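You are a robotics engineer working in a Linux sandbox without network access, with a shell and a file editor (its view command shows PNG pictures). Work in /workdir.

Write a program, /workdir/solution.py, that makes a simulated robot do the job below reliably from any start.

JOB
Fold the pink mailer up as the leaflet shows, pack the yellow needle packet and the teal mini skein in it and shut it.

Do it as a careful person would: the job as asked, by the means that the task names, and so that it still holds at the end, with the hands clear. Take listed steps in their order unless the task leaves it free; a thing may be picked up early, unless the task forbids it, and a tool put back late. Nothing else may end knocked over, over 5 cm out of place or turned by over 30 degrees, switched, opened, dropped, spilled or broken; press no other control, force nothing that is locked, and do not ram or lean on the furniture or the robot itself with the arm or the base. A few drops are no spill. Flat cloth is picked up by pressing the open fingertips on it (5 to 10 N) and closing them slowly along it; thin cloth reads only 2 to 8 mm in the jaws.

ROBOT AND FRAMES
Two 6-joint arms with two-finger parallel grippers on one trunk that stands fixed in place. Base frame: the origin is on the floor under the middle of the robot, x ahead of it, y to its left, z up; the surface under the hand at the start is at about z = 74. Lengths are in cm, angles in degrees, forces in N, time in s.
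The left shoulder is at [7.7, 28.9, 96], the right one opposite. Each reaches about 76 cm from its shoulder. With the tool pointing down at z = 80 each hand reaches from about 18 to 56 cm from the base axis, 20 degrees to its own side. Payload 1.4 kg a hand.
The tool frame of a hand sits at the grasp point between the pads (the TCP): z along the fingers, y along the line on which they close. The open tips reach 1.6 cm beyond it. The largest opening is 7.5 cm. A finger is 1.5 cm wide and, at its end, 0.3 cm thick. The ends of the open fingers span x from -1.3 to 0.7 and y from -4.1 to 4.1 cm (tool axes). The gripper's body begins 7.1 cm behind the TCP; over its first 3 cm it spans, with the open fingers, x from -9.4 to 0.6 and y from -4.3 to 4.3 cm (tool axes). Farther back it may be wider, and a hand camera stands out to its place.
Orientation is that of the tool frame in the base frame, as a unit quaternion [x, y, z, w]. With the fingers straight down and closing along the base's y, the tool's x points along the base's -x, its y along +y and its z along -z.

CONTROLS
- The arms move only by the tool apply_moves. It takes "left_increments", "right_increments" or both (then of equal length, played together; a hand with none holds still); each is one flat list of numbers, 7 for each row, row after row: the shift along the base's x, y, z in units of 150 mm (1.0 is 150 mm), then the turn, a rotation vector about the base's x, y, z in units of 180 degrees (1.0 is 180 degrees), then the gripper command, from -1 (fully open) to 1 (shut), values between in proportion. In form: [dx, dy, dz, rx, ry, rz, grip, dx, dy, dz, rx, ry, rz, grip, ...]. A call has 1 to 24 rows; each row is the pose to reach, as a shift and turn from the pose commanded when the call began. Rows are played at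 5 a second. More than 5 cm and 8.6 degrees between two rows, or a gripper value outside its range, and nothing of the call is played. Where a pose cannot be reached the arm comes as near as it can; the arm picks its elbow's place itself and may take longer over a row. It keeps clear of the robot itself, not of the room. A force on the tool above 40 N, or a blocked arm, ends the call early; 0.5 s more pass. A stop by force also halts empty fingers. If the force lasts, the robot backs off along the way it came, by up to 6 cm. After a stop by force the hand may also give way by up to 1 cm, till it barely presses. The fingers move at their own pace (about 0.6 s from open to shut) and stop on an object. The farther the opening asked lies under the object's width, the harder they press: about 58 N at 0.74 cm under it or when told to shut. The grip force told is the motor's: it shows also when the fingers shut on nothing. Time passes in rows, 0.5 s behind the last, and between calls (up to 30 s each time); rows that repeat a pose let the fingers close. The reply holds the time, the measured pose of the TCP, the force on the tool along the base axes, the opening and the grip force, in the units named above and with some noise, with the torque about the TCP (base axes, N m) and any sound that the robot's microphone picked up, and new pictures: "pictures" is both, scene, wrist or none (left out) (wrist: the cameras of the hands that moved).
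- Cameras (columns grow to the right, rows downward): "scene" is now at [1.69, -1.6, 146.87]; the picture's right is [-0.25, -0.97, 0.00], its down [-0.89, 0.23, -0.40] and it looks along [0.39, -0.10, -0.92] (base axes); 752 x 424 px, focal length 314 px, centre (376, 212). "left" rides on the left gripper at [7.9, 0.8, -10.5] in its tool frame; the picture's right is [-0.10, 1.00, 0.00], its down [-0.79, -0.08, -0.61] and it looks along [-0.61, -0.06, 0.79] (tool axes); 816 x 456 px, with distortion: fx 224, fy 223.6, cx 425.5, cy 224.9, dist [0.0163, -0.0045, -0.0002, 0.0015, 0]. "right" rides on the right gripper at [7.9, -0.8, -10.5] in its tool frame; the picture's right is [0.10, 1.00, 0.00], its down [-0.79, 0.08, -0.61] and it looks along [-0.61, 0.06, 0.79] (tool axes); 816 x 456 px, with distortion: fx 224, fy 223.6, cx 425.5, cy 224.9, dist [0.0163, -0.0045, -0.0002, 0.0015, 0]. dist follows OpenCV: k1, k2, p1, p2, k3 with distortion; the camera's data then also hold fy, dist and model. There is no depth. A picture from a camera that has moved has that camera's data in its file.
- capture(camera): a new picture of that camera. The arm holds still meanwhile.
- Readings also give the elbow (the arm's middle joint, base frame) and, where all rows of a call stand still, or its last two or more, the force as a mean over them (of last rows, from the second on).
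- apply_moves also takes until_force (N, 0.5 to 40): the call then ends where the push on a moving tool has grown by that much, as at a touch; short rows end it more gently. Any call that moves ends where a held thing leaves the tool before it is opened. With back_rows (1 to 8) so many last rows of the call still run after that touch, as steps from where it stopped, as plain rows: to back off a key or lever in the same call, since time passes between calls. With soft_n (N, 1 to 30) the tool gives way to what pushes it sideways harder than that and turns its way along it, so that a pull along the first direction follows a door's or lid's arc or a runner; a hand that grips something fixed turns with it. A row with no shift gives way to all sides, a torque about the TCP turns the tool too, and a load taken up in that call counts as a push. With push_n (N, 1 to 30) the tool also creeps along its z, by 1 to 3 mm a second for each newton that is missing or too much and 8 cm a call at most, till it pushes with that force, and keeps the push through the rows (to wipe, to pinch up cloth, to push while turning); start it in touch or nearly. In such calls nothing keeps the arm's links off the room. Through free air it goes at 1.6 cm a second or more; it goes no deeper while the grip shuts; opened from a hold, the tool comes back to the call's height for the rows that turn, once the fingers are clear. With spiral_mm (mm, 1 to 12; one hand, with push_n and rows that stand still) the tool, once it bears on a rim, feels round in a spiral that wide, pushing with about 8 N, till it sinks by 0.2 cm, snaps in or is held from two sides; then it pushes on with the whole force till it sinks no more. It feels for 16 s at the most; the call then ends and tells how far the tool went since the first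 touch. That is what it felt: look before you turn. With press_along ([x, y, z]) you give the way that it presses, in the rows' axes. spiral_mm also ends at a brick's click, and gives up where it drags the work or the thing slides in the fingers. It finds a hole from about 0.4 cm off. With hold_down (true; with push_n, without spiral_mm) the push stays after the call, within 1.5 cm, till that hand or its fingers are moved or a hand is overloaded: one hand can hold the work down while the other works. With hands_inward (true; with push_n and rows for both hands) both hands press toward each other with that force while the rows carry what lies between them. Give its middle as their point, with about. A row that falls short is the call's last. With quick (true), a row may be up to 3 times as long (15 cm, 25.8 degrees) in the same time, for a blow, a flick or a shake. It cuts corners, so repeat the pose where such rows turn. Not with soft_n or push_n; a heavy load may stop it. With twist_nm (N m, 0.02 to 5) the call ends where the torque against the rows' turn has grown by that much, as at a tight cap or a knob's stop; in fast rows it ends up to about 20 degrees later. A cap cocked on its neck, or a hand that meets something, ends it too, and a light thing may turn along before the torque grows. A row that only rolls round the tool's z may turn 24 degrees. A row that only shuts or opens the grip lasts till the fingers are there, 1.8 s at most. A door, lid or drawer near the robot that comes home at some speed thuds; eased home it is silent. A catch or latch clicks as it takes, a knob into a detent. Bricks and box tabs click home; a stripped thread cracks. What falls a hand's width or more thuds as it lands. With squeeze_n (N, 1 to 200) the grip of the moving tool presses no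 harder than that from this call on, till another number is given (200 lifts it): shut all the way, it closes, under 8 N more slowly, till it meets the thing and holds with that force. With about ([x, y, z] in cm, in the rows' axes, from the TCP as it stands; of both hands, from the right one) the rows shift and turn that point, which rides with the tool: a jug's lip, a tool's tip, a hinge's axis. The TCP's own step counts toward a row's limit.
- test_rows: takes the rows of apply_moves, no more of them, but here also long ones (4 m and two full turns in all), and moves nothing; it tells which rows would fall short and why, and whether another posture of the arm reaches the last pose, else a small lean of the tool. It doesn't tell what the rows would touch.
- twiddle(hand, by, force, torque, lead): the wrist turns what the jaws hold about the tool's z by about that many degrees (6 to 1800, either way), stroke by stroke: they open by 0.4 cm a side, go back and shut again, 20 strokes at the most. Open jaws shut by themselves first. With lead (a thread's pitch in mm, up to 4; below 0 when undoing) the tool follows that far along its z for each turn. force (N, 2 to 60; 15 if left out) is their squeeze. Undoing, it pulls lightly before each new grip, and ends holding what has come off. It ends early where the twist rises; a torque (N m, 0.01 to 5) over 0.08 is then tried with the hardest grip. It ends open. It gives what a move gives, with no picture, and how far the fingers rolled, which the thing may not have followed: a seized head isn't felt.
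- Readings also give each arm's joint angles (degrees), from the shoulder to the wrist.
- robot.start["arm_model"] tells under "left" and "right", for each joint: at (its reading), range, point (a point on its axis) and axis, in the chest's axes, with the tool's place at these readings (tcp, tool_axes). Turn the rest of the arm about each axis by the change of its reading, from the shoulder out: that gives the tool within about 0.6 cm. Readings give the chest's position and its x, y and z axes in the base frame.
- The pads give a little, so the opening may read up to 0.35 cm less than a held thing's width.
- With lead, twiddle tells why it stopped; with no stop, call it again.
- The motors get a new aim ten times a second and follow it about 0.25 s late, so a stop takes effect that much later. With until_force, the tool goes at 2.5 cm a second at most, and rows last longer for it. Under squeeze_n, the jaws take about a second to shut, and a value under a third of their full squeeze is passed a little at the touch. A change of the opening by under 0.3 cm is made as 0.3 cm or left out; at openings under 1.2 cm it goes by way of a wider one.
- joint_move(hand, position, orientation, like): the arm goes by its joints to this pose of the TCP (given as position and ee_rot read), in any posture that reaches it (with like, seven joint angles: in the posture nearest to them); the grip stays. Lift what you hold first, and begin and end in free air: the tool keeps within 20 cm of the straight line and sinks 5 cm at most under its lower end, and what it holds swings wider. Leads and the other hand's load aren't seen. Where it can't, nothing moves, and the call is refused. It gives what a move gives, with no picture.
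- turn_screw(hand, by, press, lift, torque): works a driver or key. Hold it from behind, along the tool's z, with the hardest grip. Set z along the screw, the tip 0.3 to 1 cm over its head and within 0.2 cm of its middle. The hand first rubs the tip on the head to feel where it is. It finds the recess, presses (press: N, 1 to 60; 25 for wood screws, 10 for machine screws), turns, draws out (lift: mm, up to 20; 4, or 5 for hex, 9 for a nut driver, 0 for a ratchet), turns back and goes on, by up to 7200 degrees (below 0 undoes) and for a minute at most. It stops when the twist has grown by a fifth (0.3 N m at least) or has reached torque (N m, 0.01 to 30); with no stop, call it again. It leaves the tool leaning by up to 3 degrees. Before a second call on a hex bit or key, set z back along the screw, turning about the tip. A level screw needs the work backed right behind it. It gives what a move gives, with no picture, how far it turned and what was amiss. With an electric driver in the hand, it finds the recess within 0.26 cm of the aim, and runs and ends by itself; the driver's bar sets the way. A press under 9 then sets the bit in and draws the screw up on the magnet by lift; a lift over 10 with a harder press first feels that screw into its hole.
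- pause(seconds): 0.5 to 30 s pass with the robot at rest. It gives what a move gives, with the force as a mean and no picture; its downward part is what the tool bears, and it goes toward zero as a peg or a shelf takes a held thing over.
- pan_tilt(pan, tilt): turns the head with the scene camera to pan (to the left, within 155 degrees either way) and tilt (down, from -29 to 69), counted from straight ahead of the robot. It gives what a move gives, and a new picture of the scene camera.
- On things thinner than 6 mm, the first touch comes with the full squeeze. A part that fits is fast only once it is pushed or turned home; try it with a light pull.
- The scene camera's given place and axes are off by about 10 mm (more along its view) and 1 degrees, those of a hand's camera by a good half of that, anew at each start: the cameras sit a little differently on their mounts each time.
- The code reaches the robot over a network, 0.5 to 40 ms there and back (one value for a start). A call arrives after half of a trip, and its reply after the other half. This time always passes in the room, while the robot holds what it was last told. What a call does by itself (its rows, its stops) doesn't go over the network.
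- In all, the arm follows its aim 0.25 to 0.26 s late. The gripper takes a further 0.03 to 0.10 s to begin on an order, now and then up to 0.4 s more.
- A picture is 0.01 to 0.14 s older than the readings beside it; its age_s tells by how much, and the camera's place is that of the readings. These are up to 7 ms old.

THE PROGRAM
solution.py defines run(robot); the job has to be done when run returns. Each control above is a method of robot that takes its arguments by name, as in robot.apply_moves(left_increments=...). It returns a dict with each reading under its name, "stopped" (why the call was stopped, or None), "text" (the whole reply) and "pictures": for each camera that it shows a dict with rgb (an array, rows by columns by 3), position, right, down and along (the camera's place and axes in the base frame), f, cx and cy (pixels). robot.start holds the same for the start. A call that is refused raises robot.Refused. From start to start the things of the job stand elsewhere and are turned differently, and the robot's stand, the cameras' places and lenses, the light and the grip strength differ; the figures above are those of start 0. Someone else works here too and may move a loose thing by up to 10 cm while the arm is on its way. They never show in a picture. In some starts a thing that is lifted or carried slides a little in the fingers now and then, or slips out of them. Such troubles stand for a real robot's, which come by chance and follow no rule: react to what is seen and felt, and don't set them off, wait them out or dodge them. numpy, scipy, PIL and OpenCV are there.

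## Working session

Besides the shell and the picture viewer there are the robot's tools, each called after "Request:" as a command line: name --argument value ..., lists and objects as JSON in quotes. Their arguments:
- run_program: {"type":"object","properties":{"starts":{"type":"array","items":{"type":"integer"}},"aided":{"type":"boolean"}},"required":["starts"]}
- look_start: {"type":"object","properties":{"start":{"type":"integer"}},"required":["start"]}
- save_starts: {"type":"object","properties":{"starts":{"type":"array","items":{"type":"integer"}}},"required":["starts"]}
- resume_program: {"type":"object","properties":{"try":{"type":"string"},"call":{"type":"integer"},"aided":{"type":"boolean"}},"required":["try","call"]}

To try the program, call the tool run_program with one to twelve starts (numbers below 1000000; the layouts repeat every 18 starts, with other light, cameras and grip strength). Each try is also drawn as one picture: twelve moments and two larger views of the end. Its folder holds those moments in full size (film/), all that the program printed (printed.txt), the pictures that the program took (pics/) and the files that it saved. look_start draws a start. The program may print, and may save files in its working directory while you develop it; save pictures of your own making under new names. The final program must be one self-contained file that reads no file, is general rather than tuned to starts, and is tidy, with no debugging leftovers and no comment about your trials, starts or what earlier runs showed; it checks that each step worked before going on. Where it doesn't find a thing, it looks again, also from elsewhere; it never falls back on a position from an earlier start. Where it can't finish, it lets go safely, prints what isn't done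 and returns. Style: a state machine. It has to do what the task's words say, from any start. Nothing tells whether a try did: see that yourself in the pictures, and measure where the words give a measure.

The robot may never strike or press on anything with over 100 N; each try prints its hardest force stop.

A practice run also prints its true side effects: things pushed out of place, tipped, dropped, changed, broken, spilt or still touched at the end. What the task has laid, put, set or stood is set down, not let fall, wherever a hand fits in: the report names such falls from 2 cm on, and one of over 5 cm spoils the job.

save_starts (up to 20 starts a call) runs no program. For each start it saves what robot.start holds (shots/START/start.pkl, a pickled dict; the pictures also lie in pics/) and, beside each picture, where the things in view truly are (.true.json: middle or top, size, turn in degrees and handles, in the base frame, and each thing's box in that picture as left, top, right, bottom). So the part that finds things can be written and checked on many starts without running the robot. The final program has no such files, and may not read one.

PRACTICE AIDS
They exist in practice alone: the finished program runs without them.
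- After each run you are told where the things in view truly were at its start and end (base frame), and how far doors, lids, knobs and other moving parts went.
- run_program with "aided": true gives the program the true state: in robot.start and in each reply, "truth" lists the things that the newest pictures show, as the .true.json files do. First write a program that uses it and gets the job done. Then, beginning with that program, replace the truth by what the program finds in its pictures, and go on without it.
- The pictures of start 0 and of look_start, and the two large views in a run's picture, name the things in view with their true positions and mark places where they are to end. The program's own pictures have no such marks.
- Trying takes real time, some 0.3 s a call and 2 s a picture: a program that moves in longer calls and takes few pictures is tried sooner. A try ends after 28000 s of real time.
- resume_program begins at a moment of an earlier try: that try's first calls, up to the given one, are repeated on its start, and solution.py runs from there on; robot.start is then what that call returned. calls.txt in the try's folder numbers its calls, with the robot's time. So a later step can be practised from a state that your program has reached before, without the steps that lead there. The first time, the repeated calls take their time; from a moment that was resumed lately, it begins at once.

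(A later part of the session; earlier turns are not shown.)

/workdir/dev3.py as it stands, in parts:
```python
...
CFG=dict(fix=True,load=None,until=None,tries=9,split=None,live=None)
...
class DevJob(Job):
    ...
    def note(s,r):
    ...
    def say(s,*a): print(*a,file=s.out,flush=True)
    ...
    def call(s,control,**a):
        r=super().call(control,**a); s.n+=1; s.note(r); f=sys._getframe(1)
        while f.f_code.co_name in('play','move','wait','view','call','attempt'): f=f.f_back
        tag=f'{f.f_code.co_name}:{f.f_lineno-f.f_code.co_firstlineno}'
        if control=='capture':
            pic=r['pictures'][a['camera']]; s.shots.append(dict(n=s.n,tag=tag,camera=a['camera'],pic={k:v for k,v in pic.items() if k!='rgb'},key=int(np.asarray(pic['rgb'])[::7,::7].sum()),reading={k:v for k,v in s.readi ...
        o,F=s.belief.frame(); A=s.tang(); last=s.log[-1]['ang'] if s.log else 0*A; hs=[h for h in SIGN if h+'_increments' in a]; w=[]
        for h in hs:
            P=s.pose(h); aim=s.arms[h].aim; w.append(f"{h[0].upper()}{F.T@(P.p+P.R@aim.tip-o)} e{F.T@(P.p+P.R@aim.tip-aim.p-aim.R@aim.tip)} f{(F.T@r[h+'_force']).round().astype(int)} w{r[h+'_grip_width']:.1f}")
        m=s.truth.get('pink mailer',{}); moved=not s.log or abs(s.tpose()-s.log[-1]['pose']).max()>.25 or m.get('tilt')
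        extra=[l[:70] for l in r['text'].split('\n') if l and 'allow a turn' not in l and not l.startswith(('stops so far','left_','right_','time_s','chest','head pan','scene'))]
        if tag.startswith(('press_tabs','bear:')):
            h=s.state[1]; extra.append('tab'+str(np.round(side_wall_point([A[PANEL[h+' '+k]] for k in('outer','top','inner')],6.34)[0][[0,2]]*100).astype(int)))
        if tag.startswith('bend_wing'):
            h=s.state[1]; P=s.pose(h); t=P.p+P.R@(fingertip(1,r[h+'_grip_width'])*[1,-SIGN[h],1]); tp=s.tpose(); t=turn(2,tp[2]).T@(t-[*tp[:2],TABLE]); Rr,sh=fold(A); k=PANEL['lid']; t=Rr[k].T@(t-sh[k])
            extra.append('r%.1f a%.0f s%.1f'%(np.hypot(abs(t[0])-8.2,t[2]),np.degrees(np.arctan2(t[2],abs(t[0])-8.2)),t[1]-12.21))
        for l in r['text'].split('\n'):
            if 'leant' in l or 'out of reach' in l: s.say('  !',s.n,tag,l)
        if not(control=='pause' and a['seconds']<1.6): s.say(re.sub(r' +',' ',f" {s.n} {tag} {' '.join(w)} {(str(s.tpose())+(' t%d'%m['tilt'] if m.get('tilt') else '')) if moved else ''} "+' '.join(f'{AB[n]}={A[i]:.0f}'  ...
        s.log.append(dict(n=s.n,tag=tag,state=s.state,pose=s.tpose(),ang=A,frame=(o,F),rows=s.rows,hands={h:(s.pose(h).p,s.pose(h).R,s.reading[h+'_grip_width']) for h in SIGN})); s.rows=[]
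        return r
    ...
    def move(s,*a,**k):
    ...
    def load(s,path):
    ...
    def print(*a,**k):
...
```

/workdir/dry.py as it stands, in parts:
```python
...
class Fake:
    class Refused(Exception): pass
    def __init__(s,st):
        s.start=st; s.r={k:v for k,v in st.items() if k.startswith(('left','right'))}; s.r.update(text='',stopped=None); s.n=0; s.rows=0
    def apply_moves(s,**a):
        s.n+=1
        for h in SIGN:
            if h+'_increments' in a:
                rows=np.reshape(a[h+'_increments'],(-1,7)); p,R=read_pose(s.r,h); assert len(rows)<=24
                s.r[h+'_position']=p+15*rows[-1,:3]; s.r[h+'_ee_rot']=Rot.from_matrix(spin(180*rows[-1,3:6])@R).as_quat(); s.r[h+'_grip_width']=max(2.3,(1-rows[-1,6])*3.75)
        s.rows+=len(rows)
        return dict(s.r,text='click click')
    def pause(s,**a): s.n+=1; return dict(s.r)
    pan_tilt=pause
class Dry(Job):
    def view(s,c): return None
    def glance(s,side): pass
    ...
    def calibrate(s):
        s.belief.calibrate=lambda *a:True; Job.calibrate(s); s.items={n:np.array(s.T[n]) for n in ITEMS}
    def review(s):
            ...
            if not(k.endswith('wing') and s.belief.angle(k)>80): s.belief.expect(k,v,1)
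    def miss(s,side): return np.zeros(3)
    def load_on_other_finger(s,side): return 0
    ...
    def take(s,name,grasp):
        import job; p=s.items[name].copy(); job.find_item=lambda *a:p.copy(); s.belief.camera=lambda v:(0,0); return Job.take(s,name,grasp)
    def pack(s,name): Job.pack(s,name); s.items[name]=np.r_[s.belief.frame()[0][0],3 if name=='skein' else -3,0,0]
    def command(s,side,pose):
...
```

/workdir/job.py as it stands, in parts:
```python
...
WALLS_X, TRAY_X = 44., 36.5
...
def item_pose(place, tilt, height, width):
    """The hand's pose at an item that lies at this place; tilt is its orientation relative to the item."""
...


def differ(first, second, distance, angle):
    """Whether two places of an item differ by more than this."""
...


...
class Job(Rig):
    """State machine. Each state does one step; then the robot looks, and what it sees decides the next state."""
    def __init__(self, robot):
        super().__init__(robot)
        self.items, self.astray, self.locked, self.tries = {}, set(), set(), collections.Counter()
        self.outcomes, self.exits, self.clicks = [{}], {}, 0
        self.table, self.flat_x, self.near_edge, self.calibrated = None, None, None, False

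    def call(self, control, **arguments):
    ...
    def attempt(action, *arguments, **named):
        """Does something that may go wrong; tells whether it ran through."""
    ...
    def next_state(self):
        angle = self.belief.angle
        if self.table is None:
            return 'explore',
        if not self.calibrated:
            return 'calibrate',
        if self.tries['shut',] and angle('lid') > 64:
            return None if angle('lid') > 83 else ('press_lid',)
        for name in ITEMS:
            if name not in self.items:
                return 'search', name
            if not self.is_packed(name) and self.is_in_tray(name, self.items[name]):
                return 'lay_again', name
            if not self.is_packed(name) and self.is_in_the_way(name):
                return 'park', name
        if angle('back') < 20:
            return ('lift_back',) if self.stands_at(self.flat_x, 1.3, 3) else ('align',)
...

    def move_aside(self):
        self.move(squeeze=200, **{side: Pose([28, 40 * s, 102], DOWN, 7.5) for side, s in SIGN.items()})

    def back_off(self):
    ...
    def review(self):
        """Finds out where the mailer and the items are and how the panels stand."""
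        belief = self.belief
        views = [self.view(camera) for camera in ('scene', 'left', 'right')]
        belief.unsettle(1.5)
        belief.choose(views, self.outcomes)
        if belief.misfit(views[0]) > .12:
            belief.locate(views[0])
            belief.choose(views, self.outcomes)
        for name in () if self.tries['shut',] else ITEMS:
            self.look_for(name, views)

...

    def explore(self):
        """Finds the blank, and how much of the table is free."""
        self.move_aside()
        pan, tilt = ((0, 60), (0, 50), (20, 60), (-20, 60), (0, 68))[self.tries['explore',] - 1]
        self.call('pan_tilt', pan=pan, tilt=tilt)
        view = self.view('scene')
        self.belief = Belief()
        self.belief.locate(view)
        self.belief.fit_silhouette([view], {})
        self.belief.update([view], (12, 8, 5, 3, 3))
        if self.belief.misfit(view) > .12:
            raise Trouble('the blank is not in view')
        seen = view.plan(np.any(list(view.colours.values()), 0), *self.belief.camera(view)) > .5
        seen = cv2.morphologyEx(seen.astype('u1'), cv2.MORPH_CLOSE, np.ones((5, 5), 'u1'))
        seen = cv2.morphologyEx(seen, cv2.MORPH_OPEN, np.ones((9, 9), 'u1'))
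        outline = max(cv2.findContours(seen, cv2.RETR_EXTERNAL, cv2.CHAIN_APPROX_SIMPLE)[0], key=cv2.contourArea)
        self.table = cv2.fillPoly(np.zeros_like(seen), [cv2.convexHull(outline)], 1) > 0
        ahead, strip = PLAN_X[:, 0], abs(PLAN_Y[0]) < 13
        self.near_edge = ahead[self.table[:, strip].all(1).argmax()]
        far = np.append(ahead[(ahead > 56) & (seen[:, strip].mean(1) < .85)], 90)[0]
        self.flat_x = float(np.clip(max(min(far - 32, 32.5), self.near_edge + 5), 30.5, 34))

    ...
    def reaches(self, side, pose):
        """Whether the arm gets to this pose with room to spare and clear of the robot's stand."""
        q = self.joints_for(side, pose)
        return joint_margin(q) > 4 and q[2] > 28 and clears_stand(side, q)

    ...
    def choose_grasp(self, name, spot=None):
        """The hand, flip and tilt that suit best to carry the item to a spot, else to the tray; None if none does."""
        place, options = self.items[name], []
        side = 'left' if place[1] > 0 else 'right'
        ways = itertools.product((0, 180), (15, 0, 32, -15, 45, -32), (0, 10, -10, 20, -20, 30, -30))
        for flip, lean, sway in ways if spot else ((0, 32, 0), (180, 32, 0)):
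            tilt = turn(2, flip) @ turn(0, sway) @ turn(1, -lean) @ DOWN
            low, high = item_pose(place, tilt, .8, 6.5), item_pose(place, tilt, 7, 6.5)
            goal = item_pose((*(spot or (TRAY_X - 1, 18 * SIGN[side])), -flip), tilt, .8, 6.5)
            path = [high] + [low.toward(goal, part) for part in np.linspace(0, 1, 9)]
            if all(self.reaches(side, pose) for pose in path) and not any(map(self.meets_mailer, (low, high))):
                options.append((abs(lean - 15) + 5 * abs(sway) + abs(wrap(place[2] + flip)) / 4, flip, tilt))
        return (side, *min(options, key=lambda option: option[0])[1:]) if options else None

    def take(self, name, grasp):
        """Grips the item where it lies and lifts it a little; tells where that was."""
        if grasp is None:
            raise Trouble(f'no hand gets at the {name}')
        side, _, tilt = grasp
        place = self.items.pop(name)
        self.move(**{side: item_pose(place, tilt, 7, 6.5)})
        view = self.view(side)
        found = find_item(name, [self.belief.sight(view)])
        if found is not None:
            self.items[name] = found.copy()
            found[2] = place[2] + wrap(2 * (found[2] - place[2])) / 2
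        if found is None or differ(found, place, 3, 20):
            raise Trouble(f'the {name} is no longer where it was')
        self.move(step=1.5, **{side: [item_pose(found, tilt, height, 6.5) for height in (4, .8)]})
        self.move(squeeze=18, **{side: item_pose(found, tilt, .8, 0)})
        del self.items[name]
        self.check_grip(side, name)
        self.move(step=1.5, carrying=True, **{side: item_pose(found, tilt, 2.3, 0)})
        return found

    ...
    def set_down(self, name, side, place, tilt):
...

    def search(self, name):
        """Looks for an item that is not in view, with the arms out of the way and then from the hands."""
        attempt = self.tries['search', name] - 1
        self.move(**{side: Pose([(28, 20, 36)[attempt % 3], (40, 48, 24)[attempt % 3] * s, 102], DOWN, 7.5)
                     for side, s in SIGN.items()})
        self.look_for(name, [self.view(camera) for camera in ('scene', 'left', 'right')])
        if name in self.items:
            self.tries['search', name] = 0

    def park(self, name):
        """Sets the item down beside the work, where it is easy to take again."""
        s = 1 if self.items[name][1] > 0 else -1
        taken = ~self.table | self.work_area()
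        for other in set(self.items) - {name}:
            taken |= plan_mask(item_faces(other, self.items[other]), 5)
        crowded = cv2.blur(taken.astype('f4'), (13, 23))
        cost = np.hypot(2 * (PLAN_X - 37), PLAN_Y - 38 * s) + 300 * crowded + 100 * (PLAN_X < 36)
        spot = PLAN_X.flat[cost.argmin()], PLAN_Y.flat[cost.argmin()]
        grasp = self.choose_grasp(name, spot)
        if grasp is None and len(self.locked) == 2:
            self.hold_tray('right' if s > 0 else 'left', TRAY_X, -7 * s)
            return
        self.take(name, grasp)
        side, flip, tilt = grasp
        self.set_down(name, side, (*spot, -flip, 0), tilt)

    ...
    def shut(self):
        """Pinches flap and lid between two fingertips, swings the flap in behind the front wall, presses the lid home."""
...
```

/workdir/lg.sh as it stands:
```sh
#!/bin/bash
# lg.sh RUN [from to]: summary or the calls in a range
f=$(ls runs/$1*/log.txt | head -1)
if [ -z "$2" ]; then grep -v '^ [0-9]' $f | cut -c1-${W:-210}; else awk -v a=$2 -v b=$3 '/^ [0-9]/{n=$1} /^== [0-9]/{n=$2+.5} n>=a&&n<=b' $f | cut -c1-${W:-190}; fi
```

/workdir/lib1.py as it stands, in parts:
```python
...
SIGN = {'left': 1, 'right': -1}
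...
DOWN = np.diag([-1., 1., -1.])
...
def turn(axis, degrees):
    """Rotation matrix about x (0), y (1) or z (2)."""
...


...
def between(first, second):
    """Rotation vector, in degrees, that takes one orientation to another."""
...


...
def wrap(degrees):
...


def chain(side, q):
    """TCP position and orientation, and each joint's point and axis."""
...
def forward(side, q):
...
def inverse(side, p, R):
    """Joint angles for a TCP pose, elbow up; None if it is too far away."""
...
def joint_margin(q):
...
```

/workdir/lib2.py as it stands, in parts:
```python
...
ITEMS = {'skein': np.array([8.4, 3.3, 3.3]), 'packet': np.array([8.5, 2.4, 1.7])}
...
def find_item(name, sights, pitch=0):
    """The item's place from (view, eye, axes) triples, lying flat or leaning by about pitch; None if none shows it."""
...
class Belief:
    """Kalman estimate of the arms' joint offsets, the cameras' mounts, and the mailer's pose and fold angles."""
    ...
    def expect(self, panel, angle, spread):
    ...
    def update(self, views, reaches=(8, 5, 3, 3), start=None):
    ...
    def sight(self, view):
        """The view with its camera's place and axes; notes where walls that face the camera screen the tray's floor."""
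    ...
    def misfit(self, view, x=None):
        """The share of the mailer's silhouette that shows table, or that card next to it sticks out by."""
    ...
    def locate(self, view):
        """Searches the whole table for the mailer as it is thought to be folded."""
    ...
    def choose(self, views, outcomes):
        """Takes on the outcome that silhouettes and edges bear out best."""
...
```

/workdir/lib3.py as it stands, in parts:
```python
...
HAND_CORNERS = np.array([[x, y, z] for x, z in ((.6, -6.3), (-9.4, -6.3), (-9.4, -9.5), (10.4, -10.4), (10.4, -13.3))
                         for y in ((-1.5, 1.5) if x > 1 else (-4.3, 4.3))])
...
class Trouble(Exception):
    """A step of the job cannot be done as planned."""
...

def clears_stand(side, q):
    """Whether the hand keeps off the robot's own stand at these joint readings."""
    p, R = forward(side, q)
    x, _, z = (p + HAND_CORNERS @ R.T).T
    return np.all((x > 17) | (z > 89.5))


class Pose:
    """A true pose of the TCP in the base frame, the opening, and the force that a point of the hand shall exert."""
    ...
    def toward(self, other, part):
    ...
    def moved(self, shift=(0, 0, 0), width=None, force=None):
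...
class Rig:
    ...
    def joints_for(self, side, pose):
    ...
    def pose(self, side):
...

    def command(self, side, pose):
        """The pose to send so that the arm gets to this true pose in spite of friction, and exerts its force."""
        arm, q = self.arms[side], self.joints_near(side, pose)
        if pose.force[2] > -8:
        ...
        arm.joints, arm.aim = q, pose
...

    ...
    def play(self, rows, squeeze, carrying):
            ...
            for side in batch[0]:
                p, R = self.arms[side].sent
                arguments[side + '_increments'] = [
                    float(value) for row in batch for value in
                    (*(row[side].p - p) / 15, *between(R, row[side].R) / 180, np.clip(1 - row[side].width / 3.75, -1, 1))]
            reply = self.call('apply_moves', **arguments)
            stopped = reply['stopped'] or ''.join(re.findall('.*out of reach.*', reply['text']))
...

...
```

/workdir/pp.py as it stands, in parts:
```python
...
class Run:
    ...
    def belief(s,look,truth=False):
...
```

```bash
cd /workdir && mkdir -p old/v120 && cp lib1.py lib2.py lib3.py job.py dev3.py old/v120/ && python3 - <<'E'
import re
def sub(f,a,b):
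    s=open(f).read(); assert s.count(a)==1,(a,s.count(a)); open(f,'w').write(s.replace(a,b))
sub('lib3.py','def clears_stand(side, q):','def clears_stand(side, q, margin=0.):')
sub('lib3.py','(x > 17) | (z > 89.5)','(x > 17 + margin) | (z > 89.5)')
sub('job.py','q[2] > 28 and clears_stand(side, q)','q[2] > 28 and clears_stand(side, q, 1.6)')
sub('job.py','''        """The hand, flip and tilt that suit best to carry the item to a spot, else to the tray; None if none does."""
        place, options = self.items[name], []
        side = 'left' if place[1] > 0 else 'right'
        ways = itertools.product((0, 180), (15, 0, 32, -15, 45, -32), (0, 10, -10, 20, -20, 30, -30))
        for flip, lean, sway in ways if spot else ((0, 32, 0), (180, 32, 0)):
            tilt = turn(2, flip) @ turn(0, sway) @ turn(1, -lean) @ DOWN
            low, high = item_pose(place, tilt, .8, 6.5), item_pose(place, tilt, 7, 6.5)
            goal = item_pose((*(spot or (TRAY_X - 1, 18 * SIGN[side])), -flip), tilt, .8, 6.5)
            path = [high] + [low.toward(goal, part) for part in np.linspace(0, 1, 9)]
            if all(self.reaches(side, pose) for pose in path) and not any(map(self.meets_mailer, (low, high))):
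                options.append((abs(lean - 15) + 5 * abs(sway) + abs(wrap(place[2] + flip)) / 4, flip, tilt))
        return (side, *min(options, key=lambda option: option[0])[1:]) if options else None
''','''        """The hand, its turn from the item's length and its tilt that suit best to carry the item to a spot, else to
        the tray; None if none does. Jaws that close on it askew turn it in line."""
        place, options = self.items[name], []
        side = 'left' if place[1] > 0 else 'right'
        ways = ((0, 45, -45), (15, 0, 32, -15, 45, -32), (0, 10, -10, 20, -20)) if spot else ((0,), (32,), (0,))
        for flip, skew, lean, sway in itertools.product((0, 180), *ways):
            tilt, in_line = turn(0, sway) @ turn(1, -lean) @ DOWN, place + [0, 0, flip + skew, 0]
            low, high = item_pose(in_line, tilt, .8, 6.5), item_pose(in_line, tilt, 7, 6.5)
            goal = item_pose((*(spot or (TRAY_X - 1, 18 * SIGN[side])), 0), tilt, .8, 6.5)
            path = itertools.chain([high], (low.toward(goal, part) for part in np.linspace(0, 1, 9)))
            if all(self.reaches(side, pose) for pose in path) and not any(map(self.meets_mailer, (low, high))):
                cost = abs(lean - 15) + 5 * abs(sway) + 2 * abs(skew) + abs(wrap(in_line[2])) / 4
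                options.append((cost, flip + skew, tilt))
        return (side, *min(options, key=lambda option: option[0])[1:]) if options else None
''')
sub('job.py','''        side, _, tilt = grasp
        place = self.items.pop(name)
        self.move(**{side: item_pose(place, tilt, 7, 6.5)})
        view = self.view(side)
        found = find_item(name, [self.belief.sight(view)])
        if found is not None:
            self.items[name] = found.copy()
            found[2] = place[2] + wrap(2 * (found[2] - place[2])) / 2
        if found is None or differ(found, place, 3, 20):
            raise Trouble(f'the {name} is no longer where it was')
''','''        side, yaw, tilt = grasp
        place = self.items.pop(name)
        self.move(**{side: item_pose(place + [0, 0, yaw, 0], tilt, 7, 6.5)})
        found = find_item(name, [self.belief.sight(self.view(side))])
        if found is not None:
            self.items[name] = found.copy()
        if found is None or differ(found, place, 3, 20):
            raise Trouble(f'the {name} is no longer where it was')
        found[2] = place[2] + yaw + wrap(2 * (found[2] - place[2])) / 2
''')
sub('job.py','''        side, flip, tilt = grasp
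        self.set_down(name, side, (*spot, -flip, 0), tilt)''','''        side, _, tilt = grasp
        self.set_down(name, side, (*spot, 0, 0), tilt)''')
sub('job.py','''        attempt = self.tries['search', name] - 1
        self.move(**{side: Pose([(28, 20, 36)[attempt % 3], (40, 48, 24)[attempt % 3] * s, 102], DOWN, 7.5)
                     for side, s in SIGN.items()})
''','''        self.move_aside(self.tries['search', name])
''')
sub('job.py','''    def move_aside(self):
        self.move(squeeze=200, **{side: Pose([28, 40 * s, 102], DOWN, 7.5) for side, s in SIGN.items()})
''','''    def move_aside(self, attempt=1):
        """Takes both arms out of the scene camera's way, to another place at each attempt."""
        x, y = ((36, 24), (28, 40), (20, 48))[attempt % 3]
        self.move(squeeze=200, **{side: Pose([x, y * s, 102], DOWN, 7.5) for side, s in SIGN.items()})
''')
sub('job.py','''            belief.choose(views, self.outcomes)
        for name in () if''','''            belief.choose(views, self.outcomes)
        self.lost = belief.misfit(views[0]) > .25
        for name in () if''')
sub('job.py','''            return 'calibrate',
''','''            return 'calibrate',
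        if self.lost:
            return 'find_mailer',
''')
sub('job.py','''        self.table, self.flat_x, self.near_edge, self.calibrated = None, None, None, False
''','''        self.table, self.flat_x, self.near_edge, self.calibrated, self.lost = None, None, None, False, False
''')
sub('job.py','''    def explore(self):
''','''    def find_mailer(self):
        """Looks all over the table for a mailer that is not where it was thought to be."""
        self.move_aside(self.tries['find_mailer',])
        self.belief.locate(self.view('scene'))

    def explore(self):
''')
sub('dry.py',"s.items={n:np.array(s.T[n]) for n in ITEMS}","s.items={n:np.array([*s.T[n],0.]) for n in ITEMS}")
sub('dry.py',"s.belief.camera=lambda v:(0,0);","s.belief.sight=lambda v:(0,0);")
sub('dry.py',"3 if name=='skein' else -3,0,0]","3 if name=='skein' else -3,0,0]")
E
python3 dry.py 0 1 3 4 9 10 13 16 2>&1 | cut -c1-200
```

```text
start 0 {'mailer': [27.7, -2.9, -114.0], 'packet': [43.3, -32.3, 119.0], 'skein': [28.7, 20.0, -19.0]}
Traceback (most recent call last):
  File "/workdir/dry.py", line 55, in <module>
    print('start',n,g.T); g.run(); print('  ',g.seq[2:g.seq.index('lift_back')] if 'lift_back' in g.seq else g.seq)
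                          ~~~~~^^
  File "/workdir/job.py", line 65, in run
    self.step(state)
    ~~~~~~~~~^^^^^^^
  File "/workdir/dry.py", line 44, in step
    s.stat=dict(margin=(99,),elbow=999,x=99,z=99); n,r=s.robot.n,s.robot.rows; super().step(state); d=s.stat
                                                                               ~~~~~~~~~~~~^^^^^^^
  File "/workdir/job.py", line 76, in step
    if not self.attempt(getattr(self, state[0]), *state[1:]):
           ~~~~~~~~~~~~^^^^^^^^^^^^^^^^^^^^^^^^^^^^^^^^^^^^^
  File "/workdir/job.py", line 86, in attempt
    action(*arguments, **named)
    ~~~~~~^^^^^^^^^^^^^^^^^^^^^
  File "/workdir/job.py", line 887, in shut
    if not follows(*leg[-1][:2]):
           ~~~~~~~^^^^^^^^^^^^^^
  File "/workdir/job.py", line 876, in follows
    self.belief.choose(views, [{'lid': lid, 'flap': flap}, {'lid': lid / 2 + 10, 'flap': 68}])
    ~~~~~~~~~~~~~~~~~~^^^^^^^^^^^^^^^^^^^^^^^^^^^^^^^^^^^^^^^^^^^^^^^^^^^^^^^^^^^^^^^^^^^^^^^^
  File "/workdir/lib2.py", line 456, in choose
    values = np.array([trial.fit_silhouette(views, outcome) for trial, outcome in zip(trials, outcomes)])
                       ~~~~~~~~~~~~~~~~~~~~^^^^^^^^^^^^^^^^
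  File "/workdir/lib2.py", line 437, in fit_silhouette
    cameras, middle = [self.camera(view) for view in views], self.frame()[0]
                       ~~~~~~~~~~~^^^^^^
  File "/workdir/lib2.py", line 288, in camera
    mount = x[self.MOUNT[view.camera]]
                         ^^^^^^^^^^^
AttributeError: 'NoneType' object has no attribute 'camera'
```

```bash
cd /workdir && python3 - <<'E'
def sub(f,a,b):
    s=open(f).read(); assert s.count(a)==1,(a,s.count(a)); open(f,'w').write(s.replace(a,b))
sub('dry.py',"    def miss(s,side)","    def shut(s):\n        s.belief.choose=lambda v,o:[s.belief.expect(k,a,1) for k,a in o[0].items()]; s.belief.misfit=lambda v:0; Job.shut(s)\n    def miss(s,side)")
E
python3 dry.py 0 1 3 4 9 10 13 16 2>&1 | cut -c1-200; python3 mk.py fix=0 load=110_start55/378
```

```text
start 0 {'mailer': [27.7, -2.9, -114.0], 'packet': [43.3, -32.3, 119.0], 'skein': [28.7, 20.0, -19.0]}
Done: the mailer is folded, packed and shut.
   ['park skein', 'park packet', 'align']
start 1 {'mailer': [26.3, -0.5, -117.0], 'packet': [25.5, -37.2, 64.0], 'skein': [29.9, 27.1, -49.0]}
Done: the mailer is folded, packed and shut.
   ['park skein', 'park packet', 'align']
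start 3 {'mailer': [33.8, 5.9, -65.0], 'packet': [36.6, -28.6, 156.0], 'skein': [24.3, 29.6, 22.0]}
   park skein 10 calls 41 rows margin=(-2, 'l', 9) elbow=61 x=26.2 z=2.5
Done: the mailer is folded, packed and shut.
   ['park skein', 'park packet', 'align']
start 4 {'mailer': [29.6, 8.3, -76.0], 'packet': [27.3, -31.0, -89.0], 'skein': [34.8, 32.9, 11.0]}
Done: the mailer is folded, packed and shut.
   ['park skein', 'park packet', 'align']
start 9 {'mailer': [40.9, 14.4, -106.0], 'packet': [25.2, -20.4, -150.0], 'skein': [53.7, 39.8, -22.0]}
   park packet 10 calls 46 rows margin=(-2, 'r', 9) elbow=61 x=26.3 z=2.5
Done: the mailer is folded, packed and shut.
   ['park packet', 'align']
start 10 {'mailer': [44.5, 8.6, -55.0], 'packet': [67.4, -16.7, 169.0], 'skein': [62.2, 34.1, -27.0]}
Done: the mailer is folded, packed and shut.
   ['park skein', 'park packet', 'align']
start 13 {'mailer': [46.7, 12.5, -131.0], 'packet': [47.0, -12.0, -40.0], 'skein': [52.3, 33.0, -1.0]}
Done: the mailer is folded, packed and shut.
   ['park skein', 'park packet', 'align', 'align']
start 16 {'mailer': [44.3, -10.8, -82.0], 'packet': [45.7, -45.0, -60.0], 'skein': [58.7, 28.5, -9.0]}
Done: the mailer is folded, packed and shut.
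   ['park skein', 'align']
```

Request:
resume_program --try "110_start55" --call 378 --aided true

```text
start 55: the program ran to its end; ended at 883 s after 50 calls; force stops 0; side effects: none; picture: runs/121_start55/film.png
truly, at the start (base frame, cm): pink mailer middle [26.3, -0.5, 74.1], turned -117.0 degrees; yellow needle packet middle [25.5, -37.2, 74.8], turned 64.0 degrees; pink mailer inside top [26.7, -0.7, 74.3], turned -117.0 degrees; teal mini skein middle [29.9, 27.1, 75.7], turned -49.0 degrees; pink mailer left outer wall middle [32.0, 10.6, 74.1], turned to -0.0 degrees (shut 90.0, open 0.0); pink mailer right lid wing middle [37.6, -18.1, 74.1], turned to 0.0 degrees (shut 90.0, open 0.0); pink mailer left wall top middle [33.6, 13.7, 74.1], turned to 0.0 degrees (shut 90.0, open 0.0); pink mailer right back ear middle [29.0, -14.9, 74.1], turned to 0.0 degrees (shut 90.0, open 0.0); pink mailer left inner wall middle [35.2, 16.8, 74.1], turned to 0.0 degrees (shut 90.0, open 0.0); pink mailer left front ear middle [23.7, 13.9, 74.1], turned to -0.0 degrees (shut 90.0, open 0.0); pink mailer left back ear middle [39.6, 5.8, 74.1], turned to 0.0 degrees (shut 90.0, open 0.0); pink mailer lid middle [42.3, -8.7, 74.1], turned to -0.0 degrees (shut 90.0, open 0.0); pink mailer back wall middle [34.4, -4.6, 74.1], turned to -0.0 degrees (shut 90.0, open 0.0); pink mailer front wall middle [18.3, 3.6, 74.1], turned to 0.0 degrees (shut 90.0, open 0.0); pink mailer tuck flap middle [49.9, -12.5, 74.1], turned to -0.0 degrees (shut 90.0, open 0.0); pink mailer right outer wall middle [20.6, -11.6, 74.1], turned to -0.0 degrees (shut 90.0, open 0.0)
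truly, at the end (base frame, cm): pink mailer middle [36.3, 0.1, 74.1], turned -89.0 degrees; yellow needle packet middle [17.7, -42.3, 74.8], turned 65.0 degrees; pink mailer inside top [36.7, 0.1, 74.3], turned -89.0 degrees; teal mini skein middle [36.8, 37.7, 75.7], turned -2.0 degrees; pink mailer left wall top middle [36.2, 9.1, 80.4], turned to 90.4 degrees (shut 90.0, open 0.0); pink mailer right wall top middle [36.4, -8.9, 80.4], turned to 90.5 degrees (shut 90.0, open 0.0); pink mailer right lid wing middle [42.4, -10.3, 86.3], turned to 15.8 degrees (shut 90.0, open 0.0); pink mailer left lid wing middle [42.8, 10.7, 86.2], turned to 0.1 degrees (shut 90.0, open 0.0); pink mailer left outer wall middle [36.2, 9.5, 77.3], turned to 89.6 degrees (shut 90.0, open 0.0); pink mailer right outer wall middle [36.4, -9.2, 77.3], turned to 89.6 degrees (shut 90.0, open 0.0); pink mailer left inner wall middle [36.2, 8.8, 77.3], turned to 88.9 degrees (shut 90.0, open 0.0); pink mailer right inner wall middle [36.4, -8.5, 77.3], turned to 88.9 degrees (shut 90.0, open 0.0); pink mailer tuck flap middle [41.4, 0.2, 93.4], turned to 63.3 degrees (shut 90.0, open 0.0); pink mailer front wall middle [30.4, 0.0, 77.3], turned to 90.2 degrees (shut 90.0, open 0.0); pink mailer lid middle [42.9, 0.2, 86.1], turned to -8.7 degrees (shut 90.0, open 0.0); pink mailer back wall middle [42.1, 0.2, 77.3], turned to 90.7 degrees (shut 90.0, open 0.0)
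truly, parts that move: pink mailer left outer wall turns from 90 (shut) to 0 (open) degrees: -0 at the start, -0 to 89.6 on the way, 89.6 at the end; pink mailer right lid wing turns from 90 (shut) to 0 (open) degrees: 0 at the start, 0 to 15.8 on the way, 15.8 at the end; pink mailer left wall top turns from 90 (shut) to 0 (open) degrees: 0 at the start, 0 to 90.4 on the way, 90.4 at the end; pink mailer right back ear turns from 90 (shut) to 0 (open) degrees: 0 at the start, 0 to 0 on the way, 0 at the end; pink mailer left inner wall turns from 90 (shut) to 0 (open) degrees: 0 at the start, 0 to 88.9 on the way, 88.9 at the end; pink mailer left front ear turns from 90 (shut) to 0 (open) degrees: -0 at the start, -0 to -0 on the way, -0 at the end; pink mailer left back ear turns from 90 (shut) to 0 (open) degrees: 0 at the start, 0 to 0 on the way, 0 at the end; pink mailer lid turns from 90 (shut) to 0 (open) degrees: -0 at the start, -8.7 to -0 on the way, -8.7 at the end
park packet was cut short: right hand out of reach, approached as far as the arm can: row 1 (row 1: the arm would mee
park packet was cut short: right hand out of reach, approached as far as the arm can: row 9 (row 9: the arm would mee
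park packet was cut short: right hand out of reach, approached as far as the arm can: row 1 (row 1: the arm would mee
park packet was cut short: right hand out of reach, approached as far as the arm can: row 10 (row 10: the arm would m
Gave up at the step park packet - not done: packing the skein, packing the packet, shutting the lid
```

```bash
cd /workdir && W=260 ./lg.sh 121 378 440; grep '!' runs/121*/log.txt | cut -c1-400
```

```text
== 378 park packet [ 36.3   0.1 -89. ] front=90 back=91 lid=-9 flap=63 RW=16 t=822
 379 take:6 R[41.8 -19.6 7. ] e[-0. -0.2 -0. ] f[0 0 0] w6.5 [36.3 0.1 -89. ] front=90 back=91 lid=-9 flap=63 RFE=90 RBE=90 RO=90 RT=90 RI=89 RW=16 LFE=90 LBE=90 LO=90 LT=90 LI=89 
  ! 382 take:13 right hand out of reach, approached as far as the arm can: row 1 (row 1: the arm would meet the robot's body; short by 0.8 cm and 2.0 degrees)
 382 take:13 R[41.8 -19.7 6.8] e[-0.5 0. 6. ] f[0 -1 1] w6.5 right hand out of reach, approached as far as the arm can: row 1 (row 
park packet was cut short: right hand out of reach, approached as far as the arm can: row 1 (row 1: the arm would meet the robo
 383 back_off:5 L[-20.9 -5.3 21.4] e[-0. 0.5 0. ] f[0 0 -1] w7.5 
 384 back_off:5 R[40.5 -16.8 13.7] e[0.1 0.4 -0.2] f[0 0 0] w7.5 
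 385 withdraw:4 L[-19.2 -5.3 13.8] e[-0.1 -0.5 -0.2] f[-1 1 0] w7.5 
 386 withdraw:4 R[19.3 -5.7 13.8] e[0.3 -0.5 -0.2] f[0 1 0] w7.5 
 387 get_in_step:5 
 388 get_in_step:5 
 review err[ 0.3 0.2 -0.4] 
== 392 park packet [ 36.3   0.1 -89. ] front=90 back=91 lid=-9 flap=63 RW=16 t=839
  ! 393 take:6 right hand out of reach, approached as far as the arm can: row 9 (row 9: the arm would meet the robot's body; short by 1.2 cm and 2.0 degrees)
 393 take:6 R[40.9 -19.3 7.1] e[-1.3 0.4 0.1] f[1 0 0] w6.5 right hand out of reach, approached as far as the arm can: row 9 (row 
park packet was cut short: right hand out of reach, approached as far as the arm can: row 9 (row 9: the arm would meet the robo
 394 back_off:5 L[-20.8 -5.3 21.3] e[-0. 0.2 0. ] f[0 -1 -1] w7.5 
 395 back_off:5 R[40.1 -16.6 14.4] e[0.4 0.5 -0. ] f[1 -1 -1] w7.5 
 396 withdraw:4 L[-19.2 -5.4 13.9] e[-0.1 -0.6 -0. ] f[1 0 1] w7.5 
 397 withdraw:4 R[19.6 -5.5 14. ] e[0.7 -0.3 -0. ] f[0 1 0] w7.5 
 398 get_in_step:5 
 399 get_in_step:5 
 review err[ 0.3 0.2 -0.4] 
== 403 park packet [ 36.3   0.1 -89. ] front=90 back=91 lid=-9 flap=63 RW=16 t=852
 404 take:6 R[42. -19.9 6.9] e[-0.1 -0.2 -0.1] f[0 0 1] w6.5 
  ! 407 take:13 right hand out of reach, approached as far as the arm can: row 1 (row 1: the arm would meet the robot's body; short by 0.9 cm and 3.0 degrees)
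 407 take:13 R[42. -19.9 6.9] e[-0.3 -0.2 6. ] f[0 0 1] w6.5 right hand out of reach, approached as far as the arm can: row 1 (row 
park packet was cut short: right hand out of reach, approached as far as the arm can: row 1 (row 1: the arm would meet the robo
 408 back_off:5 L[-20.8 -5.4 21.4] e[-0.1 0.3 -0. ] f[1 -1 -2] w7.5 
 409 back_off:5 R[41.1 -17. 13.8] e[0.3 0.5 -0.2] f[1 0 0] w7.5 
 410 withdraw:4 L[-19.3 -5.2 13.8] e[-0.2 -0.4 -0.2] f[0 0 0] w7.5 
 411 withdraw:4 R[19.3 -5.5 13.9] e[0.4 -0.3 -0.1] f[-1 1 1] w7.5 
 412 get_in_step:5 
 413 get_in_step:5 
 review err[ 0.3 0.2 -0.4] 
== 417 park packet [ 36.3   0.1 -89. ] front=90 back=91 lid=-9 flap=63 RW=16 t=869
  ! 418 take:6 right hand out of reach, approached as far as the arm can: row 10 (row 10: the arm would meet the robot's body; short by 1.2 cm and 2.0 degrees)
 418 take:6 R[41.1 -19.3 7.3] e[-1.1 0.4 0.3] f[-1 0 0] w6.6 right hand out of reach, approached as far as the arm can: row 10 (row
park packet was cut short: right hand out of reach, approached as far as the arm can: row 10 (row 10: the arm would meet the ro
 419 back_off:5 L[-20.8 -5.3 21.4] e[0.1 0.2 0. ] f[0 0 -1] w7.5 
 420 back_off:5 R[40.1 -16.7 14.3] e[0.3 0.5 -0.2] f[1 1 -2] w7.5 
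 421 withdraw:4 L[-19.2 -5.6 13.8] e[-0.2 -0.8 -0.2] f[-1 1 1] w7.5 
 422 withdraw:4 R[19.3 -5.3 13.8] e[0.4 -0.1 -0.2] f[0 1 0] w7.5 
 423 get_in_step:5 
 424 get_in_step:5 
 review err[ 0.3 0.2 -0.4] 
Gave up at the step park packet - not done: packing the skein, packing the packet, shutting the lid
== end 428 [ 36.3   0.1 -89. ] base=0 front=90 back=91 lid=-9 flap=63 RFE=90 RBE=90 RO=90 RT=90 RI=89 RW=16 LFE=90 LBE=90 LO=90 LT=90 LI=89 LW=0 t=883 cpu=2
  ! 382 take:13 right hand out of reach, approached as far as the arm can: row 1 (row 1: the arm would meet the robot's body; short by 0.8 cm and 2.0 degrees)
  ! 393 take:6 right hand out of reach, approached as far as the arm can: row 9 (row 9: the arm would meet the robot's body; short by 1.2 cm and 2.0 degrees)
  ! 407 take:13 right hand out of reach, approached as far as the arm can: row 1 (row 1: the arm would meet the robot's body; short by 0.9 cm and 3.0 degrees)
  ! 418 take:6 right hand out of reach, approached as far as the arm can: row 10 (row 10: the arm would meet the robot's body; short by 1.2 cm and 2.0 degrees)
```

```bash
cd /workdir && cat > t17.py <<'E'
from pp import *
res=pickle.load(open(glob.glob('runs/120*/probe.pkl')[0],'rb'))
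rows=[]
for q,t in res:
    p,R=forward('right',q); c=p+HAND_CORNERS@R.T
    bad='fall short' in t and 'row 2' in t
    if p[1]>-48: rows.append((bad,c,p,t))
print(len(rows),sum(r[0] for r in rows))
best=[]
for X in np.arange(10,20,.5):
  for Z in np.arange(76,92,.5):
    d=np.array([np.hypot(np.maximum(r[1][:,0]-X,0),np.maximum(r[1][:,2]-Z,0)).min() for r in rows]); b=np.array([r[0] for r in rows])
    best.append((int(np.sum(d[~b]<=d[b].max())),X,Z,d[b].max()))
print(sorted(best)[:8])
r=Run('121'); 
for l in r.log:
    if l['n'] in (379,382,393,404,407):
        B=Belief(); B.x=r.looks[0]['x']; side,p,R,w=l['rows'][-1 if l['n'] not in (382,407) else 0]
        q=inverse(side,p-B.x[B.SHIFT[side]],R)-B.x[B.OFFSETS[side]]; p,R=forward(side,q); c=p+HAND_CORNERS@R.T
        print(l['n'],q,c[np.argsort(c[:,0])[:3]].ravel())
E
python3 t17.py
```

```text
219 106
[(49, np.float64(17.0), np.float64(86.5), np.float64(1.4459937023708704)), (49, np.float64(17.5), np.float64(87.0), np.float64(0.9459937023708704)), (49, np.float64(18.0), np.float64(87.5), np.float64(0.44599370237087044)), (50, np.float64(16.5), np.float64(86.5), np.float64(1.8579996574265831)), (50, np.float64(17.0), np.float64(87.0), np.float64(1.3065266379702578)), (50, np.float64(17.5), np.float64(87.5), np.float64(0.8065266379702578)), (50, np.float64(18.0), np.float64(88.0), np.float64(0.3065266379702578)), (50, np.float64(18.5), np.float64(88.0), np.float64(0.0))]
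379 [-14.4  24.  130.7  51.4 113.8 -18.7] [ 14.7 -38.   96.4  15.4 -40.8  97.   16.1 -37.1  98.7]
382 [-13.8  25.3 132.3  48.  114.5 -20.4] [ 14.5 -38.3  95.3  15.3 -41.1  95.9  15.9 -37.4  97.7]
393 [-12.7  21.6 134.4  48.1 115.9 -24. ] [ 14.  -38.9  96.3  15.1 -41.6  96.9  15.4 -37.9  98.7]
404 [-17.3  25.2 128.9  52.9 112.9 -16.6] [ 14.9 -38.   96.4  15.3 -40.9  97.   16.4 -37.3  98.7]
407 [-15.9  26.1 130.9  49.2 113.9 -18.8] [ 14.6 -38.3  95.4  15.2 -41.1  96.   16.  -37.4  97.7]
```

```bash
cd /workdir && cat > exp/probe2.py <<'E'
def run(robot):
    g=DevJob(robot); g.load(CFG['load']); side='right'; place=g.items['packet']; p0,R0=g.arms[side].sent; out=[]
    for flip,skew,lean,sway in itertools.product((0,180),(0,45,-45,25,-25),(15,0,32,-15,45,-32,-24),(0,10,-10,20,-20,30,-30)):
        tilt=turn(0,sway)@turn(1,-lean)@DOWN; P=place+[0,0,flip+skew,0]; qs=[g.joints_for(side,item_pose(P,tilt,h,6.5)) for h in (7,4,.8)]
        if min(joint_margin(q) for q in qs)<3 or not all(clears_stand(side,q,-1) for q in qs): continue
        rows=[]
        for q in qs:
            p,R=forward(side,q); rows+=[*(p-p0)/15,*between(R0,R)/180,-.7]
        t=robot.test_rows(right_increments=[float(v) for v in rows])['text']
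        out.append((flip+skew,lean,sway,re.findall(r'row (\d)[^;]*?(body|itself|limit|reach)',t) if 'fall short' in t else 'OK',t))
    pickle.dump(out,open('probe.pkl','wb')); print(len(out),[o[:3] for o in out if o[3]=='OK'])
E
python3 mk.py fix=0 load=110_start55/378 exp/probe2.py
```

```text
(no output)
```

Request:
resume_program --try "110_start55" --call 378 --aided true

```text
start 55: the program ran to its end; ended at 824 s after 59 calls; force stops 0; side effects: none; picture: runs/122_start55/film.png
truly, at the start (base frame, cm): pink mailer middle [26.3, -0.5, 74.1], turned -117.0 degrees; yellow needle packet middle [25.5, -37.2, 74.8], turned 64.0 degrees; pink mailer inside top [26.7, -0.7, 74.3], turned -117.0 degrees; teal mini skein middle [29.9, 27.1, 75.7], turned -49.0 degrees; pink mailer left outer wall middle [32.0, 10.6, 74.1], turned to -0.0 degrees (shut 90.0, open 0.0); pink mailer right lid wing middle [37.6, -18.1, 74.1], turned to 0.0 degrees (shut 90.0, open 0.0); pink mailer left wall top middle [33.6, 13.7, 74.1], turned to 0.0 degrees (shut 90.0, open 0.0); pink mailer right back ear middle [29.0, -14.9, 74.1], turned to 0.0 degrees (shut 90.0, open 0.0); pink mailer left inner wall middle [35.2, 16.8, 74.1], turned to 0.0 degrees (shut 90.0, open 0.0); pink mailer left front ear middle [23.7, 13.9, 74.1], turned to -0.0 degrees (shut 90.0, open 0.0); pink mailer left back ear middle [39.6, 5.8, 74.1], turned to 0.0 degrees (shut 90.0, open 0.0); pink mailer lid middle [42.3, -8.7, 74.1], turned to -0.0 degrees (shut 90.0, open 0.0); pink mailer back wall middle [34.4, -4.6, 74.1], turned to -0.0 degrees (shut 90.0, open 0.0); pink mailer front wall middle [18.3, 3.6, 74.1], turned to 0.0 degrees (shut 90.0, open 0.0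); pink mailer tuck flap middle [49.9, -12.5, 74.1], turned to -0.0 degrees (shut 90.0, open 0.0); pink mailer right outer wall middle [20.6, -11.6, 74.1], turned to -0.0 degrees (shut 90.0, open 0.0)
truly, at the end (base frame, cm): pink mailer middle [36.3, 0.1, 74.1], turned -89.0 degrees; yellow needle packet middle [17.7, -42.3, 74.8], turned 65.0 degrees; pink mailer inside top [36.7, 0.1, 74.3], turned -89.0 degrees; teal mini skein middle [36.8, 37.7, 75.7], turned -2.0 degrees; pink mailer right lid wing middle [42.4, -10.3, 86.3], turned to 15.8 degrees (shut 90.0, open 0.0); pink mailer right wall top middle [36.4, -8.9, 80.4], turned to 90.5 degrees (shut 90.0, open 0.0); pink mailer left wall top middle [36.2, 9.1, 80.4], turned to 90.4 degrees (shut 90.0, open 0.0); pink mailer left lid wing middle [42.8, 10.7, 86.2], turned to 0.1 degrees (shut 90.0, open 0.0); pink mailer right outer wall middle [36.4, -9.2, 77.3], turned to 89.6 degrees (shut 90.0, open 0.0); pink mailer left outer wall middle [36.2, 9.5, 77.3], turned to 89.6 degrees (shut 90.0, open 0.0); pink mailer right inner wall middle [36.4, -8.5, 77.3], turned to 88.9 degrees (shut 90.0, open 0.0); pink mailer left inner wall middle [36.2, 8.8, 77.3], turned to 88.9 degrees (shut 90.0, open 0.0); pink mailer tuck flap middle [41.4, 0.2, 93.4], turned to 63.3 degrees (shut 90.0, open 0.0); pink mailer front wall middle [30.4, 0.0, 77.3], turned to 90.2 degrees (shut 90.0, open 0.0); pink mailer lid middle [42.9, 0.2, 86.1], turned to -8.7 degrees (shut 90.0, open 0.0); pink mailer back wall middle [42.1, 0.2, 77.3], turned to 90.7 degrees (shut 90.0, open 0.0)
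truly, parts that move: pink mailer left outer wall turns from 90 (shut) to 0 (open) degrees: -0 at the start, -0 to 89.6 on the way, 89.6 at the end; pink mailer right lid wing turns from 90 (shut) to 0 (open) degrees: 0 at the start, 0 to 15.8 on the way, 15.8 at the end; pink mailer left wall top turns from 90 (shut) to 0 (open) degrees: 0 at the start, 0 to 90.4 on the way, 90.4 at the end; pink mailer right back ear turns from 90 (shut) to 0 (open) degrees: 0 at the start, 0 to 0 on the way, 0 at the end; pink mailer left inner wall turns from 90 (shut) to 0 (open) degrees: 0 at the start, 0 to 88.9 on the way, 88.9 at the end; pink mailer left front ear turns from 90 (shut) to 0 (open) degrees: -0 at the start, -0 to -0 on the way, -0 at the end; pink mailer left back ear turns from 90 (shut) to 0 (open) degrees: 0 at the start, 0 to 0 on the way, 0 at the end; pink mailer lid turns from 90 (shut) to 0 (open) degrees: -0 at the start, -8.7 to -0 on the way, -8.7 at the end
59 [(-45, -32, 0), (-45, -32, 10), (-45, -32, -10), (-45, -32, 20), (-45, -32, 30), (-45, -24, 0), (-45, -24, 10), (-45, -24, -10), (-45, -24, 30)]
```

```bash
cd /workdir && python3 - <<'E'
def sub(f,a,b):
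    s=open(f).read(); assert s.count(a)==1,(a,s.count(a)); open(f,'w').write(s.replace(a,b))
sub('lib3.py','def clears_stand(side, q, margin=0.):','def clears_stand(side, q):')
sub('lib3.py','(x > 17 + margin) | (z > 89.5)','(x > 17) | (z > 89.5)')
sub('job.py','clears_stand(side, q, 1.6)','clears_stand(side, q)')
sub('lib3.py','''    def command(self, side, pose):''','''    def allows(self, side, poses):
        """Whether the robot, asked beforehand, finds these poses in reach and clear of itself."""
        rows = [Pose(*forward(side, self.joints_for(side, pose)), pose.width) for pose in poses]
        return 'fall short' not in self.call('test_rows', **self.increments(side, rows))['text']

    def increments(self, side, rows):
        p, R = self.arms[side].sent
        rows = [(*(row.p - p) / 15, *between(R, row.R) / 180, np.clip(1 - row.width / 3.75, -1, 1)) for row in rows]
        return {side + '_increments': np.ravel(rows).tolist()}

    def command(self, side, pose):''')
sub('lib3.py','''                p, R = self.arms[side].sent
                arguments[side + '_increments'] = [
                    float(value) for row in batch for value in
                    (*(row[side].p - p) / 15, *between(R, row[side].R) / 180, np.clip(1 - row[side].width / 3.75, -1, 1))]
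''','''                arguments.update(self.increments(side, [row[side] for row in batch]))
''')
sub('job.py','''                options.append((cost, flip + skew, tilt))
        return (side, *min(options, key=lambda option: option[0])[1:]) if options else None
''','''                options.append((cost, flip + skew, tilt, high, low))
        for _, yaw, tilt, *poses in sorted(options, key=lambda option: option[0]):
            if place[0] > 32 or self.allows(side, [pose.moved((-.5, 0, 0), 6.5) for pose in poses]):
                return side, yaw, tilt
        return None
''')
sub('job.py','(15, 0, 32, -15, 45, -32), (0, 10','(15, 0, 32, -12, 45, -24, -32), (0, 10')
sub('dev3.py',"        r=super().call(control,**a); s.n+=1; s.note(r); f=sys._getframe(1)\n","        r=super().call(control,**a); s.n+=1; s.note(r); f=sys._getframe(1)\n        if control=='test_rows': s.say(f' {s.n} test',r['text'][:90]); return r\n")
sub('dry.py',"    pan_tilt=pause\n","    pan_tilt=pause\n    def test_rows(s,**a): return dict(text='ok')\n")
E
python3 dry.py 1 3 2>&1 | cut -c1-200; python3 mk.py fix=0 load=110_start55/378 until=bend_wing; cat runs/122*/calls.txt | tail -3
```

```text
start 1 {'mailer': [26.3, -0.5, -117.0], 'packet': [25.5, -37.2, 64.0], 'skein': [29.9, 27.1, -49.0]}
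Done: the mailer is folded, packed and shut.
   ['park skein', 'park packet', 'align']
start 3 {'mailer': [33.8, 5.9, -65.0], 'packet': [36.6, -28.6, 156.0], 'skein': [24.3, 29.6, 22.0]}
Done: the mailer is folded, packed and shut.
   ['park skein', 'park packet', 'align']
435 824.1 s test_rows
436 824.2 s test_rows
437 824.2 s test_rows
```

Request:
resume_program --try "110_start55" --call 378 --aided true

```text
start 55: the program ran to its end; ended at 903 s after 96 calls; force stops 0; side effects: none; picture: runs/123_start55/film.png
truly, at the start (base frame, cm): pink mailer middle [26.3, -0.5, 74.1], turned -117.0 degrees; yellow needle packet middle [25.5, -37.2, 74.8], turned 64.0 degrees; pink mailer inside top [26.7, -0.7, 74.3], turned -117.0 degrees; teal mini skein middle [29.9, 27.1, 75.7], turned -49.0 degrees; pink mailer left outer wall middle [32.0, 10.6, 74.1], turned to -0.0 degrees (shut 90.0, open 0.0); pink mailer right lid wing middle [37.6, -18.1, 74.1], turned to 0.0 degrees (shut 90.0, open 0.0); pink mailer left wall top middle [33.6, 13.7, 74.1], turned to 0.0 degrees (shut 90.0, open 0.0); pink mailer right back ear middle [29.0, -14.9, 74.1], turned to 0.0 degrees (shut 90.0, open 0.0); pink mailer left inner wall middle [35.2, 16.8, 74.1], turned to 0.0 degrees (shut 90.0, open 0.0); pink mailer left front ear middle [23.7, 13.9, 74.1], turned to -0.0 degrees (shut 90.0, open 0.0); pink mailer left back ear middle [39.6, 5.8, 74.1], turned to 0.0 degrees (shut 90.0, open 0.0); pink mailer lid middle [42.3, -8.7, 74.1], turned to -0.0 degrees (shut 90.0, open 0.0); pink mailer back wall middle [34.4, -4.6, 74.1], turned to -0.0 degrees (shut 90.0, open 0.0); pink mailer front wall middle [18.3, 3.6, 74.1], turned to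 0.0 degrees (shut 90.0, open 0.0); pink mailer tuck flap middle [49.9, -12.5, 74.1], turned to -0.0 degrees (shut 90.0, open 0.0); pink mailer right outer wall middle [20.6, -11.6, 74.1], turned to -0.0 degrees (shut 90.0, open 0.0)
truly, at the end (base frame, cm): pink mailer middle [36.4, 6.7, 74.1], turned -90.0 degrees; yellow needle packet middle [17.7, -42.3, 74.8], turned 65.0 degrees; pink mailer inside top [36.8, 6.7, 74.3], turned -90.0 degrees; teal mini skein middle [36.8, 37.7, 75.7], turned -2.0 degrees; pink mailer right lid wing middle [42.5, -3.7, 86.3], turned to 15.8 degrees (shut 90.0, open 0.0); pink mailer right wall top middle [36.4, -2.3, 80.5], turned to 90.3 degrees (shut 90.0, open 0.0); pink mailer left wall top middle [36.4, 15.7, 80.5], turned to 90.4 degrees (shut 90.0, open 0.0); pink mailer left lid wing middle [43.1, 17.3, 86.2], turned to 0.1 degrees (shut 90.0, open 0.0); pink mailer right outer wall middle [36.4, -2.7, 77.3], turned to 89.6 degrees (shut 90.0, open 0.0); pink mailer left outer wall middle [36.4, 16.1, 77.3], turned to 89.6 degrees (shut 90.0, open 0.0); pink mailer right inner wall middle [36.4, -1.9, 77.3], turned to 89.1 degrees (shut 90.0, open 0.0); pink mailer left inner wall middle [36.4, 15.3, 77.3], turned to 89.0 degrees (shut 90.0, open 0.0); pink mailer tuck flap middle [41.6, 6.7, 93.4], turned to 63.2 degrees (shut 90.0, open 0.0); pink mailer front wall middle [30.5, 6.7, 77.3], turned to 90.1 degrees (shut 90.0, open 0.0); pink mailer lid middle [43.1, 6.7, 86.1], turned to -8.9 degrees (shut 90.0, open 0.0); pink mailer back wall middle [42.3, 6.7, 77.3], turned to 90.5 degrees (shut 90.0, open 0.0)
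truly, parts that move: pink mailer left outer wall turns from 90 (shut) to 0 (open) degrees: -0 at the start, -0 to 89.6 on the way, 89.6 at the end; pink mailer right lid wing turns from 90 (shut) to 0 (open) degrees: 0 at the start, 0 to 15.8 on the way, 15.8 at the end; pink mailer left wall top turns from 90 (shut) to 0 (open) degrees: 0 at the start, 0 to 90.4 on the way, 90.4 at the end; pink mailer right back ear turns from 90 (shut) to 0 (open) degrees: 0 at the start, 0 to 89.5 on the way, 89.5 at the end; pink mailer left inner wall turns from 90 (shut) to 0 (open) degrees: 0 at the start, 0 to 89 on the way, 89 at the end; pink mailer left front ear turns from 90 (shut) to 0 (open) degrees: -0 at the start, -0 to -0 on the way, -0 at the end; pink mailer left back ear turns from 90 (shut) to 0 (open) degrees: 0 at the start, 0 to 0 on the way, 0 at the end; pink mailer lid turns from 90 (shut) to 0 (open) degrees: -0 at the start, -8.9 to -0 on the way, -8.9 at the end
Gave up at the step park packet - not done: packing the skein, packing the packet, shutting the lid
```

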